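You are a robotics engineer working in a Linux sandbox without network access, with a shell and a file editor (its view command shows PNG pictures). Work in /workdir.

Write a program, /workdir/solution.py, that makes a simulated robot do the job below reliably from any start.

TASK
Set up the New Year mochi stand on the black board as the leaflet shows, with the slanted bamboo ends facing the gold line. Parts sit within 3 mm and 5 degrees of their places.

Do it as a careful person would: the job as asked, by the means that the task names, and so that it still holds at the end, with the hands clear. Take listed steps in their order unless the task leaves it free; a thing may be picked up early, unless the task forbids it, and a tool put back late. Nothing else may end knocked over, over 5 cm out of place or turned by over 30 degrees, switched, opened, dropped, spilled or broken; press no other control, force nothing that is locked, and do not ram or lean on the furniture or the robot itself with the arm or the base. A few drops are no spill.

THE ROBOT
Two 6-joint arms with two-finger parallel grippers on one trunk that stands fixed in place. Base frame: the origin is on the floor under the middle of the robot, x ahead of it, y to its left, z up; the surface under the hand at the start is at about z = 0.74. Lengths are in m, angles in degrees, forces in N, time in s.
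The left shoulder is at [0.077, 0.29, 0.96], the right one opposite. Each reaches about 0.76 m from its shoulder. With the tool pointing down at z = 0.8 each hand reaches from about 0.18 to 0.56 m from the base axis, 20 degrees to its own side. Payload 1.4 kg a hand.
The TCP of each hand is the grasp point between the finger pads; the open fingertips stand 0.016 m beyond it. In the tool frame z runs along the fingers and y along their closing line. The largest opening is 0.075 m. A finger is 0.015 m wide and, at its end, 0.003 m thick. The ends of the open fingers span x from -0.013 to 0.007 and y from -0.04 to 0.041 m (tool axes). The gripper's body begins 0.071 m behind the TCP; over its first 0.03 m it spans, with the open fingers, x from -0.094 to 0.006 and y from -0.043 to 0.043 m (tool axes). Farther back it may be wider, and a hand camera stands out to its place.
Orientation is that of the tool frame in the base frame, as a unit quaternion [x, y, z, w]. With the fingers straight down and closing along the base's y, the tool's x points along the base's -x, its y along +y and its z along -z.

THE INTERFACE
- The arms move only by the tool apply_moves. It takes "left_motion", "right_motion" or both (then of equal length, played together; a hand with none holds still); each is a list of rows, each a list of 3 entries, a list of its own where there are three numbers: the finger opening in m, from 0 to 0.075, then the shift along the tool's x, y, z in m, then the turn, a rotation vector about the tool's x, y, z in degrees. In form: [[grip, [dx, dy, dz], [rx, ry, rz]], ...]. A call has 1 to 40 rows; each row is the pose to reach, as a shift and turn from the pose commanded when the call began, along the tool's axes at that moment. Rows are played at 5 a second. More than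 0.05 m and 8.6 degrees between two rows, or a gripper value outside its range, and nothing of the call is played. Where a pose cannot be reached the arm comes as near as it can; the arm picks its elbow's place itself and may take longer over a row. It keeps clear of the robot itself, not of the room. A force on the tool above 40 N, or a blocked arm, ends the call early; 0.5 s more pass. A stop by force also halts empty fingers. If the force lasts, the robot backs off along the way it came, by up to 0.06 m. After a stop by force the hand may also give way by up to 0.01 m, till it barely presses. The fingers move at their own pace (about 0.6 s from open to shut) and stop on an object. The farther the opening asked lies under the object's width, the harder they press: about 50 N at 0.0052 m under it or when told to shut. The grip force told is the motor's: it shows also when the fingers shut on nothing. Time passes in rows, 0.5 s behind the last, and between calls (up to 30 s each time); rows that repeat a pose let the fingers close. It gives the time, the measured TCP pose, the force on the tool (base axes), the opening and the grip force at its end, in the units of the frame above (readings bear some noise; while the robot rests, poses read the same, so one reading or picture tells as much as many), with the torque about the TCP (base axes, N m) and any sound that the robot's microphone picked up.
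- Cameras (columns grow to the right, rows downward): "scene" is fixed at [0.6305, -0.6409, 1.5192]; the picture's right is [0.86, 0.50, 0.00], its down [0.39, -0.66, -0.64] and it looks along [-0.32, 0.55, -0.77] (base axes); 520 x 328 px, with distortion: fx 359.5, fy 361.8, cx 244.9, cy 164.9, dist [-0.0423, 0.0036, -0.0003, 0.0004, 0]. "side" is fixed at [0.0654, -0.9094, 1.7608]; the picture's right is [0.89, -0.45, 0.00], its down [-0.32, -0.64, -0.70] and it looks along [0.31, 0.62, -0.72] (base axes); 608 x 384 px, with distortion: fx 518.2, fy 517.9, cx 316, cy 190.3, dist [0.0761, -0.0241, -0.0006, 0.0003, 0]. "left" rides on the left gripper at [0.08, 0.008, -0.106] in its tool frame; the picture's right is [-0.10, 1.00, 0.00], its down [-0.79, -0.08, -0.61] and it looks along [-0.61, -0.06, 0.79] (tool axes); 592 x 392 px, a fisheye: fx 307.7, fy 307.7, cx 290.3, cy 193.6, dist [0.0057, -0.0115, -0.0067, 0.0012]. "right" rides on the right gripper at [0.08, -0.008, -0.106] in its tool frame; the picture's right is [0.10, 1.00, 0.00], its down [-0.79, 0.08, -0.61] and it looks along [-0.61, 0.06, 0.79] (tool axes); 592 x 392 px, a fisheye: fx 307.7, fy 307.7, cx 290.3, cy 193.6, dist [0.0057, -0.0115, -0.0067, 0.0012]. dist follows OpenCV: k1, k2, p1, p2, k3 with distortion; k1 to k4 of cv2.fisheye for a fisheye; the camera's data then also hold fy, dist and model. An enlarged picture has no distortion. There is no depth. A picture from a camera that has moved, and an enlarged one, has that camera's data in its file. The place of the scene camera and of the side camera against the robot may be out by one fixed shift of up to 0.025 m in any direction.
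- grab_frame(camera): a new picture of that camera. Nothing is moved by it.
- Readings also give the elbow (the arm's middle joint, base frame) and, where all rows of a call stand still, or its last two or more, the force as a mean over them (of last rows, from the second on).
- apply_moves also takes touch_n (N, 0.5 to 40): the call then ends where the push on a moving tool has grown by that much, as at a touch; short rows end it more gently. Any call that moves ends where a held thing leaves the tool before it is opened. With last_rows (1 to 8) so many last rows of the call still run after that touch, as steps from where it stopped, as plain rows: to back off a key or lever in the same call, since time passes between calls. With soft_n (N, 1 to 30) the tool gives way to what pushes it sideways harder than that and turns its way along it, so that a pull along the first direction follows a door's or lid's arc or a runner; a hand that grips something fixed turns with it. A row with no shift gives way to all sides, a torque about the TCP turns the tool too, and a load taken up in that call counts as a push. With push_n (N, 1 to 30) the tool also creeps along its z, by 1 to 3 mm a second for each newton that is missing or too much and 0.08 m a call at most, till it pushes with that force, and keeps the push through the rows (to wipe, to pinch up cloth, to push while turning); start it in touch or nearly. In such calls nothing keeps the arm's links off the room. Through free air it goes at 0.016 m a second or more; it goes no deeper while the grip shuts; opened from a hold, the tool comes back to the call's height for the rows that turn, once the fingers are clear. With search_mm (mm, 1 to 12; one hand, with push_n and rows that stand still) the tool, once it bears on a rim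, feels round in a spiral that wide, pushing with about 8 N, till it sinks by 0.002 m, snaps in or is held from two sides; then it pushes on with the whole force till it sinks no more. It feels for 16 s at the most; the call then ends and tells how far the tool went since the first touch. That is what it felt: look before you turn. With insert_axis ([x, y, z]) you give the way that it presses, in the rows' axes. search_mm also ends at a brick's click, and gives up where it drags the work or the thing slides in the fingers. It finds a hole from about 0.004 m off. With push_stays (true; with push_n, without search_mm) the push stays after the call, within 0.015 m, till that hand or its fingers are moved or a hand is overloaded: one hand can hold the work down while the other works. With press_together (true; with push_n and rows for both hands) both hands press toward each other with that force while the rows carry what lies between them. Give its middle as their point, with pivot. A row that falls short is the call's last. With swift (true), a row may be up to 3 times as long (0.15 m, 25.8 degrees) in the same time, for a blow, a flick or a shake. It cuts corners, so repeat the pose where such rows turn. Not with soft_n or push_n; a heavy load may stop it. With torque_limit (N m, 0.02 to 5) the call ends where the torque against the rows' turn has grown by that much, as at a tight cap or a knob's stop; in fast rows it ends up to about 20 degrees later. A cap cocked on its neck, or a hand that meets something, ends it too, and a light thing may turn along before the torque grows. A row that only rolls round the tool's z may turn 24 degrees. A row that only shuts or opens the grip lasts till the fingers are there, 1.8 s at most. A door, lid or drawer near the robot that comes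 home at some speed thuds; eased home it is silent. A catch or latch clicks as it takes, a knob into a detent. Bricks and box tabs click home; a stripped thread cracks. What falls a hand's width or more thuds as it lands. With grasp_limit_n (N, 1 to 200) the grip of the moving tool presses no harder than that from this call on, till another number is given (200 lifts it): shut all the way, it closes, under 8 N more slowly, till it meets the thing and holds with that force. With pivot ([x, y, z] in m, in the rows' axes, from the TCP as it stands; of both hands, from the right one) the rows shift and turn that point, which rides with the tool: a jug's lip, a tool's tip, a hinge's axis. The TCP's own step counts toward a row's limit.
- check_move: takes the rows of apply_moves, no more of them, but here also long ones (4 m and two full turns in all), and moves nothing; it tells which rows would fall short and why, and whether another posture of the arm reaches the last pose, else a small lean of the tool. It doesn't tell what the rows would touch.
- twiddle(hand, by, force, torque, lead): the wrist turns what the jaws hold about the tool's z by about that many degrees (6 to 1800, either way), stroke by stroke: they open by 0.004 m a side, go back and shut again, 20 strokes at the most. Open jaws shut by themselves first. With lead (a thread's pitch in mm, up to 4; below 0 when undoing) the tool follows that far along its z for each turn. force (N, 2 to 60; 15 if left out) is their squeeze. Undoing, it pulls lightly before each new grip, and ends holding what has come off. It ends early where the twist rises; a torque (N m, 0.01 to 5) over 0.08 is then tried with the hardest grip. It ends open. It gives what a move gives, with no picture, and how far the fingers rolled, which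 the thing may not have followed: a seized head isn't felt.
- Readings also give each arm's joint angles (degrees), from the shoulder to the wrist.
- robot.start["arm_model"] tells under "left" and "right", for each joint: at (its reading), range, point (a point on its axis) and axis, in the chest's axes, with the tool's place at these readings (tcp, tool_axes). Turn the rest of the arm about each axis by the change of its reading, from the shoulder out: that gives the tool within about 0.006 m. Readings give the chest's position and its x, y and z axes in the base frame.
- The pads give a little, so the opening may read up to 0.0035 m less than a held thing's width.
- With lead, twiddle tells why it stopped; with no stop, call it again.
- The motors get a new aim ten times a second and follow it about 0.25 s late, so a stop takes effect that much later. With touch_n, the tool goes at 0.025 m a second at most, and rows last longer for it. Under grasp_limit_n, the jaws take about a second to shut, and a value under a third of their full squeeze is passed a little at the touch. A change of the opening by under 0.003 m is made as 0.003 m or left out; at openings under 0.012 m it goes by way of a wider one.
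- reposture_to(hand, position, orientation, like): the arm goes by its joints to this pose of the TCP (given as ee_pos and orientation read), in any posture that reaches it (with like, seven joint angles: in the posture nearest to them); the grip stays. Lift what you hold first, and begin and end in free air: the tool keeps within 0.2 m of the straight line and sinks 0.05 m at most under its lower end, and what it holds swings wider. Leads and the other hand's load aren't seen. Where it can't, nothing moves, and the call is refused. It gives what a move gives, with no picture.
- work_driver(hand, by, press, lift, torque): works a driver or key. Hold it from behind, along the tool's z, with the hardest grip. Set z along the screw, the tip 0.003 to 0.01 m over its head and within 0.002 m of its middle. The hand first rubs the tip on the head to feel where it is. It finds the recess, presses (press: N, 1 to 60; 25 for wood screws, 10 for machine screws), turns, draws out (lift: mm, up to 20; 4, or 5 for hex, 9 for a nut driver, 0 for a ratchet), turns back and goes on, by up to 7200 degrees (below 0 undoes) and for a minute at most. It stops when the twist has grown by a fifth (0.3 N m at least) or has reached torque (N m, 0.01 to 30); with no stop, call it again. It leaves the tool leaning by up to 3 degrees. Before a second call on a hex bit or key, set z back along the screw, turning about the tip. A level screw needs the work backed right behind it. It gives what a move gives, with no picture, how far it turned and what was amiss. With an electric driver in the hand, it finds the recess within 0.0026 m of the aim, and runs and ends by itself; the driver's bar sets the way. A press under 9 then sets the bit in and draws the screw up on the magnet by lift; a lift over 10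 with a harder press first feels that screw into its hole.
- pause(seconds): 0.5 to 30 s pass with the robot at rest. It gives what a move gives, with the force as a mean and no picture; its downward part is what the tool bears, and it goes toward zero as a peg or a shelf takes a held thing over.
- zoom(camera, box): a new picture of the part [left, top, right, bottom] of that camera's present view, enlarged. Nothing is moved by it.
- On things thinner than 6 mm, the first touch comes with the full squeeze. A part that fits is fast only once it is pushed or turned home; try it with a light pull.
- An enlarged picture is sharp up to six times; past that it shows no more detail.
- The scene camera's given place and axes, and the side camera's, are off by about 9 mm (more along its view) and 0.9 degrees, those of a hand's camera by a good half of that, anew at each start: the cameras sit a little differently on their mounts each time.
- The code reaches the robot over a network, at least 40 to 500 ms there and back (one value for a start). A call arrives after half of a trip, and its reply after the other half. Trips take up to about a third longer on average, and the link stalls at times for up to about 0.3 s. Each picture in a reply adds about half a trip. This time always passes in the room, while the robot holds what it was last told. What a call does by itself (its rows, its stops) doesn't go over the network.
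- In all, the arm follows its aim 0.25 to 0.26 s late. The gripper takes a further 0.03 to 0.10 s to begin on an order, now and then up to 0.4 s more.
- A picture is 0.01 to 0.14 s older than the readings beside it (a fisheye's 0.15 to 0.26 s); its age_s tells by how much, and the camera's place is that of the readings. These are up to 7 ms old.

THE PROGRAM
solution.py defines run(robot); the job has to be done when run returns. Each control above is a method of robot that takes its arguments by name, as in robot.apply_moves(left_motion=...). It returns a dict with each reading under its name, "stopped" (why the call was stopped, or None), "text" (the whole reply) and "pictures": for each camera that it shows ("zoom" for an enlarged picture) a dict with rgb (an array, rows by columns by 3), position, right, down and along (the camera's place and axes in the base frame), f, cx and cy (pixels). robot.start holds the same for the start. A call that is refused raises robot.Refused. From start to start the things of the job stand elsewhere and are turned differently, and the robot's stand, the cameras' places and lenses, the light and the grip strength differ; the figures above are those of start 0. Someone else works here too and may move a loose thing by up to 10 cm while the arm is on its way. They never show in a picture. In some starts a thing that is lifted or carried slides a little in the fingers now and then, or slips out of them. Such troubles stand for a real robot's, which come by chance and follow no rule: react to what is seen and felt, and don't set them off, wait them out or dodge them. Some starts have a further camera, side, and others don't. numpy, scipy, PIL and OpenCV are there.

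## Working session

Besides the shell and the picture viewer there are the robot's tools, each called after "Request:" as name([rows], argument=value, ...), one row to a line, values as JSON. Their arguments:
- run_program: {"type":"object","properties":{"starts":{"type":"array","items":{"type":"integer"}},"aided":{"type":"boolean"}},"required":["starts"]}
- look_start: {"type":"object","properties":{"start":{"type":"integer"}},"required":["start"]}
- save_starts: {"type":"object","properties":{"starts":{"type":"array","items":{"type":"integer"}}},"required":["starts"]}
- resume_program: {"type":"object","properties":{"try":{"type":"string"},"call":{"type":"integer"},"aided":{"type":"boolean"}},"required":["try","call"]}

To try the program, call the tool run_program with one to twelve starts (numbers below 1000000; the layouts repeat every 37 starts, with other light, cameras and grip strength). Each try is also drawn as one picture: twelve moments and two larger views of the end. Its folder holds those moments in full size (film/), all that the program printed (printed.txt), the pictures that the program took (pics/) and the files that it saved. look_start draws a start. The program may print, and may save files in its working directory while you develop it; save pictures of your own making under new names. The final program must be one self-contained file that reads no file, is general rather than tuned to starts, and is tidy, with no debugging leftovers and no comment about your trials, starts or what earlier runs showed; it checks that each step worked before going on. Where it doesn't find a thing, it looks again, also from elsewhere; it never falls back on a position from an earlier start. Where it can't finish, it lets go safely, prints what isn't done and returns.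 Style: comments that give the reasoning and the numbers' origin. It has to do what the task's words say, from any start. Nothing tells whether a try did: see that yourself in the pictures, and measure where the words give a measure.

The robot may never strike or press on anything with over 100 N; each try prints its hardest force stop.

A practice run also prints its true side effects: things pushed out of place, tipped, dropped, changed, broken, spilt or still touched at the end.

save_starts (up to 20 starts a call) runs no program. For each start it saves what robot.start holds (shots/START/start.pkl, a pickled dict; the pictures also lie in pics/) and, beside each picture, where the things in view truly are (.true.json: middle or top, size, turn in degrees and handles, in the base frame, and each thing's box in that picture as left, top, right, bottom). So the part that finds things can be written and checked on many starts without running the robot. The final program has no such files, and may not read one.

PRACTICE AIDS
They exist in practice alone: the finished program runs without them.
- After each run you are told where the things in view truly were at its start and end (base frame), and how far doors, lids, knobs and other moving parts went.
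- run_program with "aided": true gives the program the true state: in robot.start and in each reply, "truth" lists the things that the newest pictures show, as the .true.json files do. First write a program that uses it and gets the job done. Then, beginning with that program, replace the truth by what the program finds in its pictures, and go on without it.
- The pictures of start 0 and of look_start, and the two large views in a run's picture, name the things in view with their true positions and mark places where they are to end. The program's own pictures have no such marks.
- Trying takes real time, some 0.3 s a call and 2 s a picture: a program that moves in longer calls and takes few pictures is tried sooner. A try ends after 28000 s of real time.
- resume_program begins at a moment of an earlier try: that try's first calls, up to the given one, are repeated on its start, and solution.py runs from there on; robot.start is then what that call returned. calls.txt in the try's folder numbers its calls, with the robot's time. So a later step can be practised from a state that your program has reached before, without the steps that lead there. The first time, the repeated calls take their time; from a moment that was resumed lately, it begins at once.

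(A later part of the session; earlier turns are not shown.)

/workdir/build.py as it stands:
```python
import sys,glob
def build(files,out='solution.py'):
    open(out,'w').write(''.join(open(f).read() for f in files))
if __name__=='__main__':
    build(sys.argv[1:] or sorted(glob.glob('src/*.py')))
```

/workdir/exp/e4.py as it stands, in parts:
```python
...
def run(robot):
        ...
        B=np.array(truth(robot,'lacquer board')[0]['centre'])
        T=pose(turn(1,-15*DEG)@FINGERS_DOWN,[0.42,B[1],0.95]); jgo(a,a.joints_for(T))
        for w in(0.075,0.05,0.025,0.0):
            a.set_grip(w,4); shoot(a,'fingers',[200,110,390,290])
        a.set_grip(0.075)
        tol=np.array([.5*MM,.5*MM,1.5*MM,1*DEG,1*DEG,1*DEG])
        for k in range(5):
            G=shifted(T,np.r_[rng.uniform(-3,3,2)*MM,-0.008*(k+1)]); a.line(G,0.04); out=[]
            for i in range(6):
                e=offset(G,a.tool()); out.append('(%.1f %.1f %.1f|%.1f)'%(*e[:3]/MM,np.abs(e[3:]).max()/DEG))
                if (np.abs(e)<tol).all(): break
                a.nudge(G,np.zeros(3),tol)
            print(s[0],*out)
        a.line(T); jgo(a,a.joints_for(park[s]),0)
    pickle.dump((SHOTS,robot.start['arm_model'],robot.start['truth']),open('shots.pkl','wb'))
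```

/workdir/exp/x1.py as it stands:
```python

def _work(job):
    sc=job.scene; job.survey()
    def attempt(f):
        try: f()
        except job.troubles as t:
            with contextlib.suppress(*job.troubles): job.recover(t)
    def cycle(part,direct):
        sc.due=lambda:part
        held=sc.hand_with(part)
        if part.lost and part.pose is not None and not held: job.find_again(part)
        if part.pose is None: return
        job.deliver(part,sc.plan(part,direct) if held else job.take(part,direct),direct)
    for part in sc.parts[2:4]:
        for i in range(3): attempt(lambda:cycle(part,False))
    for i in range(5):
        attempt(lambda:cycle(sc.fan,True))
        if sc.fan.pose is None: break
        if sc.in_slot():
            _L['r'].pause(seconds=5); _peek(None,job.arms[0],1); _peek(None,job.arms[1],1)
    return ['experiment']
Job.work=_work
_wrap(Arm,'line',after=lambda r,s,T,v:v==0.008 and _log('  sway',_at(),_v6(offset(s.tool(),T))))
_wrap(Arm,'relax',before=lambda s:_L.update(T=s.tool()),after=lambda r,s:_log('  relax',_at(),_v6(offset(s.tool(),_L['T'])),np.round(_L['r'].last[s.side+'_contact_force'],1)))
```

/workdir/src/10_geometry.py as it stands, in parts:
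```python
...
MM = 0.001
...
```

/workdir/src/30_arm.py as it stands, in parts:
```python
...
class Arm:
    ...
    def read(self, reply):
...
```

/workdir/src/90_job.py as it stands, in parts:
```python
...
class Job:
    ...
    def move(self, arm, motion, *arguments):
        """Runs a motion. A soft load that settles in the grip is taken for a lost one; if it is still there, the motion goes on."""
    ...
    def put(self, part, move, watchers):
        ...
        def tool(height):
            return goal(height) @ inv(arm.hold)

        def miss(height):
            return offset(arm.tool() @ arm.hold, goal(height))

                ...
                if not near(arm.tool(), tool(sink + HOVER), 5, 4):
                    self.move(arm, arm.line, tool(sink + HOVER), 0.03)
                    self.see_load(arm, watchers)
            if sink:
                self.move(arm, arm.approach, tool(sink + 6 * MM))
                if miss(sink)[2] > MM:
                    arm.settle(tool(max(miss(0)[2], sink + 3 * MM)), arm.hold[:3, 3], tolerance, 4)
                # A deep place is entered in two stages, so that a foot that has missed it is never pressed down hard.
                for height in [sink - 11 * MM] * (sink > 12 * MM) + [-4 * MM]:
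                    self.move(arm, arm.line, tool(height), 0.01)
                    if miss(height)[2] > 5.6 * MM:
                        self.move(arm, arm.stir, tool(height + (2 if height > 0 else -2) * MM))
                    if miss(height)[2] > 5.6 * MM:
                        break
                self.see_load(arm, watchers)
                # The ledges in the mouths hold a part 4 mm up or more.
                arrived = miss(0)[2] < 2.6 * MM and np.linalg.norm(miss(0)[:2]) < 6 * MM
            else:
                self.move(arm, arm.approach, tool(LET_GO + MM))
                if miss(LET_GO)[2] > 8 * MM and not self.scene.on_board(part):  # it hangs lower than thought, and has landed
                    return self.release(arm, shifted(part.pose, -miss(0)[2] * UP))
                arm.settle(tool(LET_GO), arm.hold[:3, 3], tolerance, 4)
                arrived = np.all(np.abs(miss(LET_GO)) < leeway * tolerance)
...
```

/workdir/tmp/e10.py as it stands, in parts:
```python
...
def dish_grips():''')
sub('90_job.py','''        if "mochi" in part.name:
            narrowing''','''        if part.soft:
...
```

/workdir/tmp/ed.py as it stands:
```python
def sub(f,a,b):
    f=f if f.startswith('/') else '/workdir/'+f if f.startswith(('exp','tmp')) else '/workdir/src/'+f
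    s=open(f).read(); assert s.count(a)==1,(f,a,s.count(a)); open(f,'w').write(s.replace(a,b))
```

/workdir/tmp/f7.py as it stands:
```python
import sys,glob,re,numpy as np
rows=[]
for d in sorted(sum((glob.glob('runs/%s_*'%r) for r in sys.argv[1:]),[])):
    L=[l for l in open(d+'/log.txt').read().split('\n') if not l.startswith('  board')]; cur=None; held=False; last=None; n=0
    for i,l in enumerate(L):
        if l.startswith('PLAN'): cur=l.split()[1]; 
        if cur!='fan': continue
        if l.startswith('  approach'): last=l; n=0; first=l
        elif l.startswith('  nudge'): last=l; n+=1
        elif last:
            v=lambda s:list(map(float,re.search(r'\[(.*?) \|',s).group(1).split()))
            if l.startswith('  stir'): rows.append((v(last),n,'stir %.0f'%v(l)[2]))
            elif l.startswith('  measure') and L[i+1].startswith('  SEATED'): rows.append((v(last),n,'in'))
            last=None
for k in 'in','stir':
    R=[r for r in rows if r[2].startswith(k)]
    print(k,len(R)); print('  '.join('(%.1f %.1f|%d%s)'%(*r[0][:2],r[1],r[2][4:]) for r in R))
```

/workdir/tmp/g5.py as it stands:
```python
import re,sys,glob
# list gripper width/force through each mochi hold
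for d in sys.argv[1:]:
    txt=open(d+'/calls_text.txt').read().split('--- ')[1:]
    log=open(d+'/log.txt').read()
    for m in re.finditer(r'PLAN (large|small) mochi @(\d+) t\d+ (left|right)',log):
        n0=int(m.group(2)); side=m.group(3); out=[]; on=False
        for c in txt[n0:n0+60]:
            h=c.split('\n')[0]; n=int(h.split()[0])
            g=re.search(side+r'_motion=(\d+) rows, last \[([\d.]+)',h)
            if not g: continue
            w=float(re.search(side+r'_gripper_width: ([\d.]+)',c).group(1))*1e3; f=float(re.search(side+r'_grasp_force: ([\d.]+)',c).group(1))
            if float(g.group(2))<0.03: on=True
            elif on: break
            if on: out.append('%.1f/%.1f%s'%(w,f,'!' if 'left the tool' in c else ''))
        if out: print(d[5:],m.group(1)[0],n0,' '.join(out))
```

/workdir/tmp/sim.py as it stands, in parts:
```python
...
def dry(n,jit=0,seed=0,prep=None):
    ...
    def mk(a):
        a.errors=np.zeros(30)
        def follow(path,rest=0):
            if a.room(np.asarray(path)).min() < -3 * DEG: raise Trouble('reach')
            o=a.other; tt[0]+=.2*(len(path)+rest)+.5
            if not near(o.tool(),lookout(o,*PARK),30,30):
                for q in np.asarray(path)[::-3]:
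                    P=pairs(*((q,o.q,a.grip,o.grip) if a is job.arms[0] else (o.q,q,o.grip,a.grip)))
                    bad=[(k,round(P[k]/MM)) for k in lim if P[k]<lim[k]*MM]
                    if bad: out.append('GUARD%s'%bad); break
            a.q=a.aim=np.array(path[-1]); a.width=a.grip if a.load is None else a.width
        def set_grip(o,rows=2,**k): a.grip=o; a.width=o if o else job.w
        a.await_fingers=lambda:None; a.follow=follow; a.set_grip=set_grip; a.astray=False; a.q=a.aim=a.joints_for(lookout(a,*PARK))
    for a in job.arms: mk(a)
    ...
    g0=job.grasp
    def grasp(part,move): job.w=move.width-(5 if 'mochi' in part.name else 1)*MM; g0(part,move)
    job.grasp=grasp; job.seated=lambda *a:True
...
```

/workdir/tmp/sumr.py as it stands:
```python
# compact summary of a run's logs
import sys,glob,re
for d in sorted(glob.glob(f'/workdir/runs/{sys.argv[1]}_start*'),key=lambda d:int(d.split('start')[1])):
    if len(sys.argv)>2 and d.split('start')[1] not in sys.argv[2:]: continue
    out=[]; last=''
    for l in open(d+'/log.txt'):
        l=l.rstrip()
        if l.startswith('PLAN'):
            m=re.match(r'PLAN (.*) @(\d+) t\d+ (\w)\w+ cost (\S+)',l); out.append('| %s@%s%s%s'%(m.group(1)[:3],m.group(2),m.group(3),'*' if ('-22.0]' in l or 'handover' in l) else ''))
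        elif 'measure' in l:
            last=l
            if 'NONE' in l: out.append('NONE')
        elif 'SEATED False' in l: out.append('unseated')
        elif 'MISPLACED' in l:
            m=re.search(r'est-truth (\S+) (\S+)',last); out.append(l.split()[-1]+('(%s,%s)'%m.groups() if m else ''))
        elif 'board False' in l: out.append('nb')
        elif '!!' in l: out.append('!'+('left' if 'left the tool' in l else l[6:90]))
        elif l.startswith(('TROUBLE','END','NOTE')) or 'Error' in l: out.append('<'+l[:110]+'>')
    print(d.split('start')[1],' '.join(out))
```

```bash
cd /workdir && export PYTHONPATH=$PYTHONPATH:/workdir/tmp && python3 - <<'EOF'
from ed import sub
sub('90_job.py','''                for height in [sink - 11 * MM] * (sink > 12 * MM) + [-4 * MM]:
                    self.move(arm, arm.line, tool(height), 0.01)
                    if miss(height)[2] > 5.6 * MM:
                        self.move(arm, arm.stir, tool(height + (2 if height > 0 else -2) * MM))
                    if miss(height)[2] > 5.6 * MM:
                        break
''','''                for aim, enough in [(sink - 9 * MM, sink - 5.5 * MM)] * (sink > 12 * MM) + [(-4 * MM, 1.6 * MM)]:
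                    self.move(arm, arm.line, tool(aim), 0.01)
                    if miss(0)[2] > enough:
                        self.move(arm, arm.stir, tool(aim - 2 * MM))
                    if miss(0)[2] > enough:
                        break
''')
s=open('tmp/sim.py').read()
s=s.replace("def set_grip(o,rows=2,**k): a.grip=o; a.width=o if o else job.w","def set_grip(o,rows=2,**k):\n            a.grip=o; a.width=max(o,getattr(job,'w',0)) if (o==0 or job.closing) else o; a.squeeze=3 if a.width>o else 0")
s=s.replace("a.await_fingers=lambda:None;","a.await_fingers=a.relax=lambda:None; job.closing=False;")
s=s.replace("*MM; g0(part,move)","*MM; job.closing=True; g0(part,move); job.closing=False")
open('tmp/sim.py','w').write(s)
s=open('exp/x1.py').read()
s=s.replace("for i in range(3): attempt","for i in range(2): attempt").replace("for i in range(5):","for i in range(6):")
open('exp/x1.py','w').write(s)
EOF
python3 build.py src/*.py exp/hook.py exp/x1.py && cd tmp && (timeout 280 python3 sim.py 0 6 | cut -c1-400)
```

```text
Traceback (most recent call last):
  File "/workdir/tmp/sim.py", line 2, in <module>
    from q4 import *
  File "/workdir/tmp/q4.py", line 1, in <module>
    from q3 import *
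  File "/workdir/tmp/q3.py", line 3, in <module>
    D=pickle.load(open('runs/019_start1/probe.pkl','rb'))
                  ~~~~^^^^^^^^^^^^^^^^^^^^^^^^^^^^^^^^^^
FileNotFoundError: [Errno 2] No such file or directory: 'runs/019_start1/probe.pkl'
```

```bash
cd /workdir && export PYTHONPATH=$PYTHONPATH:/workdir/tmp && (timeout 280 python3 tmp/sim.py 0 6 | cut -c1-400)
```

```text
0 0 7s/221s pedl 0.3 | disr 0.1 | larr 0.7 | smar 0.5 | orar 0.8 | fanr 0.3 | face 0.76 | posl 1.3 | posr 0.5 OK
6 0 10s/274s pedl 2.2 | disl 0.1 | larr 0.8 | smar 0.6 | orar 0.6 | fanHr 3.0 | face 0.24 | fanl 0.4 | face 0.82 | pos*r 1.8 | posr 0.6 | posl 0.7 OK
```

Request:
run_program(starts=[38,42,44,47,48,49])

```text
start 38: the program ran to its end; ended at 729 s after 415 calls; force stops 0; side effects: none; picture: runs/031_start38/film.png
truly, at the start (base frame, m): wooden pedestal middle [0.379, 0.03, 0.764], turned 28.0 degrees; offering dish middle [0.535, 0.331, 0.753], turned 95.0 degrees; large round mochi middle [0.506, -0.322, 0.751], turned -127.0 degrees; small round mochi middle [0.472, -0.138, 0.749], turned -167.0 degrees; little orange middle [0.35, 0.127, 0.752], turned 64.0 degrees; paper fan middle [0.583, -0.207, 0.827], turned -90.0 degrees; bamboo posy middle [0.408, 0.388, 0.791], turned 28.0 degrees; bamboo posy middle [0.377, -0.094, 0.791], turned -167.0 degrees; teacup lid middle [0.37, -0.59, 0.755], turned 90.0 degrees; lacquer board middle [0.508, 0.055, 0.756], turned -90.0 degrees; blue teacup middle [0.34, -0.7, 0.773], turned 90.0 degrees; wooden saucer middle [0.47, -0.68, 0.748], turned 90.0 degrees
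truly, at the end (base frame, m): wooden pedestal middle [0.379, 0.03, 0.764], turned 28.0 degrees; offering dish middle [0.535, 0.331, 0.753], turned 95.0 degrees; large round mochi middle [0.384, -0.268, 0.751], turned -42.0 degrees; small round mochi middle [0.45, -0.164, 0.749], turned -179.0 degrees; little orange middle [0.35, 0.127, 0.752], turned 64.0 degrees; paper fan middle [0.566, 0.055, 0.825], turned -90.0 degrees; bamboo posy middle [0.408, 0.388, 0.791], turned 28.0 degrees; bamboo posy middle [0.377, -0.094, 0.791], turned -167.0 degrees; lacquer board middle [0.508, 0.055, 0.756], turned -90.0 degrees; mochi stand leaflet middle [0.766, 0.028, 0.873], turned -92.0 degrees; stone holder middle [0.584, -0.207, 0.757], turned -89.0 degrees
experiment

start 42: the program ran to its end; ended at 178 s after 98 calls; force stops 0; side effects: none; picture: runs/031_start42/film.png
truly, at the start (base frame, m): wooden pedestal middle [0.417, 0.002, 0.764], turned 52.0 degrees; offering dish middle [0.597, 0.229, 0.753], turned 51.0 degrees; large round mochi middle [0.454, -0.361, 0.751], turned 30.0 degrees; small round mochi middle [0.562, -0.477, 0.749], turned -130.0 degrees; little orange middle [0.459, -0.281, 0.752], turned 52.0 degrees; paper fan middle [0.696, -0.369, 0.827], turned -104.0 degrees; bamboo posy middle [0.482, 0.144, 0.791], turned -139.0 degrees; bamboo posy middle [0.598, -0.304, 0.791], turned 64.0 degrees; thumb nut middle [0.452, 0.535, 0.749], turned 90.0 degrees; wooden pusher middle [0.542, 0.515, 0.768], turned 90.0 degrees; thumb nut middle [0.452, 0.615, 0.749], turned 90.0 degrees; lacquer board middle [0.558, -0.095, 0.756], turned -90.0 degrees; wooden pusher middle [0.542, 0.6, 0.768], turned 90.0 degrees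; wooden pusher middle [0.622, 0.565, 0.768], turned 90.0 degrees; stone holder middle [0.698, -0.369, 0.757], turned -104.0 degrees
truly, at the end (base frame, m): wooden pedestal middle [0.417, 0.002, 0.764], turned 52.0 degrees; offering dish middle [0.597, 0.229, 0.753], turned 51.0 degrees; large round mochi middle [0.4, -0.456, 0.751], turned -43.0 degrees; small round mochi middle [0.401, -0.156, 0.749], turned -84.0 degrees; little orange middle [0.459, -0.281, 0.752], turned 52.0 degrees; paper fan middle [0.696, -0.369, 0.827], turned -104.0 degrees; bamboo posy middle [0.482, 0.144, 0.791], turned -139.0 degrees; bamboo posy middle [0.598, -0.304, 0.791], turned 64.0 degrees; lacquer board middle [0.558, -0.095, 0.756], turned -90.0 degrees; thumb nut middle [0.452, 0.535, 0.749], turned 90.0 degrees; thumb nut middle [0.452, 0.615, 0.749], turned 90.0 degrees; wooden pusher middle [0.542, 0.515, 0.768], turned 90.0 degrees; wooden pusher middle [0.542, 0.6, 0.768], turned 90.0 degrees; stone holder middle [0.698, -0.369, 0.757], turned -104.0 degrees
experiment

start 44: the program ran to its end; ended at 707 s after 376 calls; force stops 0; side effects: none; picture: runs/031_start44/film.png
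truly, at the start (base frame, m): wooden pedestal middle [0.448, 0.345, 0.764], turned -73.0 degrees; offering dish middle [0.338, 0.34, 0.753], turned -81.0 degrees; large round mochi middle [0.412, -0.438, 0.751], turned 53.0 degrees; small round mochi middle [0.325, -0.284, 0.749], turned -18.0 degrees; little orange middle [0.338, -0.167, 0.752], turned 81.0 degrees; paper fan middle [0.547, -0.241, 0.827], turned -110.0 degrees; bamboo posy middle [0.316, 0.003, 0.791], turned 118.0 degrees; bamboo posy middle [0.342, -0.071, 0.791], turned -13.0 degrees; lacquer board middle [0.458, -0.045, 0.756], turned -90.0 degrees; stone holder middle [0.548, -0.241, 0.757], turned -110.0 degrees; mochi stand leaflet middle [0.673, 0.043, 0.873], turned -82.0 degrees
truly, at the end (base frame, m): wooden pedestal middle [0.448, 0.345, 0.764], turned -73.0 degrees; offering dish middle [0.338, 0.34, 0.753], turned -81.0 degrees; large round mochi middle [0.394, -0.407, 0.751], turned -81.0 degrees; small round mochi middle [0.388, -0.245, 0.749], turned -91.0 degrees; little orange middle [0.338, -0.167, 0.752], turned 81.0 degrees; paper fan middle [0.518, -0.045, 0.825], turned -92.0 degrees; bamboo posy middle [0.316, 0.003, 0.791], turned 118.0 degrees; bamboo posy middle [0.342, -0.071, 0.791], turned -13.0 degrees; lacquer board middle [0.458, -0.045, 0.756], turned -90.0 degrees; mochi stand leaflet middle [0.673, 0.043, 0.873], turned -82.0 degrees; stone holder middle [0.548, -0.241, 0.757], turned -110.0 degrees
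experiment

start 47: the program ran to its end; ended at 654 s after 380 calls; force stops 0; side effects: none; picture: runs/031_start47/film.png
truly, at the start (base frame, m): wooden pedestal middle [0.385, 0.189, 0.764], turned -107.0 degrees; offering dish middle [0.505, 0.368, 0.753], turned -80.0 degrees; large round mochi middle [0.397, -0.375, 0.751], turned -114.0 degrees; small round mochi middle [0.294, -0.103, 0.749], turned 179.0 degrees; little orange middle [0.509, -0.292, 0.752], turned -86.0 degrees; paper fan middle [0.588, -0.319, 0.827], turned -114.0 degrees; bamboo posy middle [0.361, 0.274, 0.791], turned 72.0 degrees; bamboo posy middle [0.32, -0.208, 0.791], turned -25.0 degrees; lacquer board middle [0.458, -0.045, 0.756], turned -90.0 degrees; mochi stand leaflet middle [0.696, 0.019, 0.873], turned -86.0 degrees; stone holder middle [0.589, -0.32, 0.757], turned -114.0 degrees
truly, at the end (base frame, m): wooden pedestal middle [0.385, 0.189, 0.764], turned -107.0 degrees; offering dish middle [0.505, 0.368, 0.753], turned -80.0 degrees; large round mochi middle [0.378, -0.346, 0.751], turned -128.0 degrees; small round mochi middle [0.282, -0.025, 0.749], turned -15.0 degrees; little orange middle [0.509, -0.292, 0.752], turned -86.0 degrees; paper fan middle [0.521, -0.045, 0.825], turned -92.0 degrees; bamboo posy middle [0.361, 0.274, 0.791], turned 72.0 degrees; bamboo posy middle [0.32, -0.208, 0.791], turned -25.0 degrees; lacquer board middle [0.458, -0.045, 0.756], turned -90.0 degrees; mochi stand leaflet middle [0.696, 0.019, 0.873], turned -86.0 degrees; stone holder middle [0.589, -0.32, 0.757], turned -113.0 degrees
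experiment

start 48: the program ran to its end; ended at 797 s after 440 calls; force stops 0; side effects: none; picture: runs/031_start48/film.png
truly, at the start (base frame, m): wooden pedestal middle [0.371, 0.409, 0.764], turned -151.0 degrees; offering dish middle [0.452, 0.243, 0.753], turned -99.0 degrees; large round mochi middle [0.449, -0.217, 0.751], turned -18.0 degrees; small round mochi middle [0.533, -0.242, 0.749], turned 176.0 degrees; little orange middle [0.475, -0.37, 0.752], turned -43.0 degrees; paper fan middle [0.638, -0.27, 0.827], turned -95.0 degrees; bamboo posy middle [0.369, 0.022, 0.791], turned -75.0 degrees; bamboo posy middle [0.546, -0.368, 0.791], turned 27.0 degrees; teacup lid middle [0.37, -0.64, 0.755], turned 90.0 degrees; thumb nut middle [0.402, 0.635, 0.749], turned 90.0 degrees; blue teacup middle [0.34, -0.75, 0.773], turned 90.0 degrees; wooden pusher middle [0.492, 0.615, 0.768], turned 90.0 degrees; thumb nut middle [0.402, 0.715, 0.749], turned 90.0 degrees; wooden pusher middle [0.492, 0.7, 0.768], turned 90.0 degrees; wooden saucer middle [0.47, -0.73, 0.748], turned 90.0 degrees; wooden pusher middle [0.572, 0.665, 0.768], turned 90.0 degrees
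truly, at the end (base frame, m): wooden pedestal middle [0.371, 0.409, 0.764], turned -151.0 degrees; offering dish middle [0.452, 0.243, 0.753], turned -99.0 degrees; large round mochi middle [0.412, -0.214, 0.751], turned 85.0 degrees; small round mochi middle [0.37, -0.348, 0.749], turned -1.0 degrees; little orange middle [0.475, -0.37, 0.752], turned -43.0 degrees; paper fan middle [0.567, 0.005, 0.825], turned -89.0 degrees; bamboo posy middle [0.369, 0.022, 0.791], turned -75.0 degrees; bamboo posy middle [0.546, -0.368, 0.791], turned 27.0 degrees; mochi stand leaflet middle [0.709, 0.115, 0.873], turned -87.0 degrees; lacquer board middle [0.508, 0.005, 0.756], turned -90.0 degrees; stone holder middle [0.639, -0.27, 0.757], turned -94.0 degrees
experiment

start 49: the program ran to its end; ended at 629 s after 362 calls; force stops 0; side effects: ny small broken; picture: runs/031_start49/film.png
truly, at the start (base frame, m): wooden pedestal middle [0.359, 0.047, 0.764], turned 40.0 degrees; offering dish middle [0.554, 0.356, 0.753], turned -167.0 degrees; large round mochi middle [0.463, -0.175, 0.751], turned -19.0 degrees; small round mochi middle [0.312, -0.164, 0.749], turned 180.0 degrees; little orange middle [0.325, -0.056, 0.752], turned 128.0 degrees; paper fan middle [0.584, -0.202, 0.827], turned -83.0 degrees; bamboo posy middle [0.434, 0.392, 0.791], turned -144.0 degrees; bamboo posy middle [0.458, -0.29, 0.791], turned -165.0 degrees; lacquer board middle [0.508, 0.055, 0.756], turned -90.0 degrees; stone holder middle [0.586, -0.202, 0.757], turned -83.0 degrees
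truly, at the end (base frame, m): wooden pedestal middle [0.359, 0.047, 0.764], turned 40.0 degrees; offering dish middle [0.554, 0.356, 0.753], turned -167.0 degrees; large round mochi middle [0.388, -0.105, 0.751], turned 55.0 degrees; small round mochi middle [0.325, -0.182, 0.749], turned 90.0 degrees; little orange middle [0.325, -0.056, 0.752], turned 128.0 degrees; paper fan middle [0.567, 0.055, 0.825], turned -90.0 degrees; bamboo posy middle [0.434, 0.392, 0.791], turned -144.0 degrees; bamboo posy middle [0.458, -0.29, 0.791], turned -165.0 degrees; lacquer board middle [0.508, 0.055, 0.756], turned -90.0 degrees; mochi stand leaflet middle [0.752, 0.038, 0.873], turned -92.0 degrees; stone holder middle [0.585, -0.201, 0.757], turned -82.0 degrees
experiment
```

```bash
cd /workdir; python3 tmp/sumr.py 031 | cut -c1-900; python3 tmp/f7.py 031;  python3 tmp/g5.py runs/031_* 2>&1 | cut -c1-150 | head -5
```

```text
38 | lar@20r* | lar@34r* <TROUBLE @36 t82 the large mochi has slipped out of the fingers> | lar@39r* <TROUBLE @53 t117 the large mochi has slipped out of the fingers> | sma@54r* | sma@72r* | fan@90r* | fan@116l 1.34 | fan@172l 0.94 | fan@221l 0.43 | fan@282l 0.69 | fan@328l 0.71 | fan@373l 0.80 <END @415 t728 cpu 52>
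42 | lar@20r* | lar@38r* | sma@56r* | sma@75r* <TROUBLE @94 t168 no grip takes the fan toward its place> <TROUBLE @95 t171 no grip takes the fan toward its place> <TROUBLE @96 t173 no grip takes the fan toward its place> <TROUBLE @97 t175 no grip takes the fan toward its place> <TROUBLE @98 t177 no grip takes the fan toward its place> <TROUBLE @98 t177 no grip takes the fan toward its place> <END @98 t177 cpu 26>
44 | lar@20r* | lar@38r* | sma@56r* | sma@78r* | fan@96r 1.12 | fan@145r 0.66 | fan@191r 0.67 | fan@235r 0.88 | fan@282r 0.75 | fan@329r 0.51 <END @376 t706 cpu 45>
47 | lar@20r* | lar@41r* | sma@59r* | sma@79r* | sma@92r* | fan@106r nb 0.97 | fan@159r 1.09 | fan@205r 1.22 | fan@249r 0.94 | fan@292r 1.53 | fan@334r 0.89 <END @380 t653 cpu 45>
48 | lar@20r* | lar@38r* | sma@56r* NONE <TROUBLE @59 t125 the small mochi isn't where it was> | sma@62r* | sma@75r* | fan@86r* | fan@108l 1.37 | fan@145l nb nb 1.11 | fan@188l nb 0.45 | fan@230l 0.28 | fan@273l <TROUBLE @367 t683 the fan won't go into its place> | fan@367l 0.38 <END @440 t796 cpu 53>
49 | lar@20r* | lar@41r* | sma@61r* | sma@83r* <TROUBLE @94 t181 the fingers closed to 34 mm on the small mochi> | fan@95l nb nb nb 1.49 | fan@136l 1.17 | fan@180l 0.69 | fan@226l 0.88 | fan@271l 1.02 | fan@316l 0.81 <END @362 t628 cpu 49>
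in 18
(-0.1 -0.4|2)  (-1.4 0.4|0)  (0.0 0.6|3)  (-2.2 0.8|4)  (-0.7 -0.1|1)  (1.5 2.0|4)  (-0.7 -0.6|2)  (-2.4 -1.0|4)  (-0.2 -0.7|0)  (0.1 0.4|1)  (0.2 -0.7|0)  (-0.0 0.7|2)  (0.1 0.4|1)  (0.2 1.2|0)  (-0.0 0.1|0)  (0.5 1.1|4)  (-0.2 -0.3|1)  (-1.4 -0.7|4)
stir 20
(-1.3 -0.7|0 4)  (0.9 0.7|4 -10)  (0.6 0.6|4 -9)  (0.3 -1.5|4 3)  (0.3 -0.3|3 -8)  (-0.3 -0.3|0 -10)  (-0.2 -2.2|4 -6)  (-0.1 0.9|4 -5)  (-0.3 0.2|1 2)  (0.4 -0.1|2 -8)  (0.0 -0.2|0 -8)  (0.0 -0.2|0 -8)  (0.1 -0.1|3 5)  (1.1 -0.7|4 4)  (0.4 -0.6|4 2)  (-0.3 -0.2|4 3)  (0.5 0.2|4 3)  (-0.0 0.7|1 3)  (0.1 0.7|0 -6)  (0.2 0.4|0 -10)
031_start38 l 34 23.7/0.1 23.7/0.1
031_start38 l 39 23.7/0.1 23.7/0.1 23.7/0.0 23.7/0.2 9.1/50.3
031_start38 s 54 23.7/0.1 23.7/0.1 23.7/0.0 23.7/0.2 9.1/50.3 9.1/50.5 9.1/51.7 9.1/51.1 24.2/0.0
031_start38 s 72 23.7/0.1 23.7/0.1 23.7/0.0 23.7/0.2 9.1/50.3 9.1/50.5 9.1/51.7 9.1/51.1 24.2/0.0 24.2/0.1 24.2/0.0
031_start44 l 38 16.8/0.1
```

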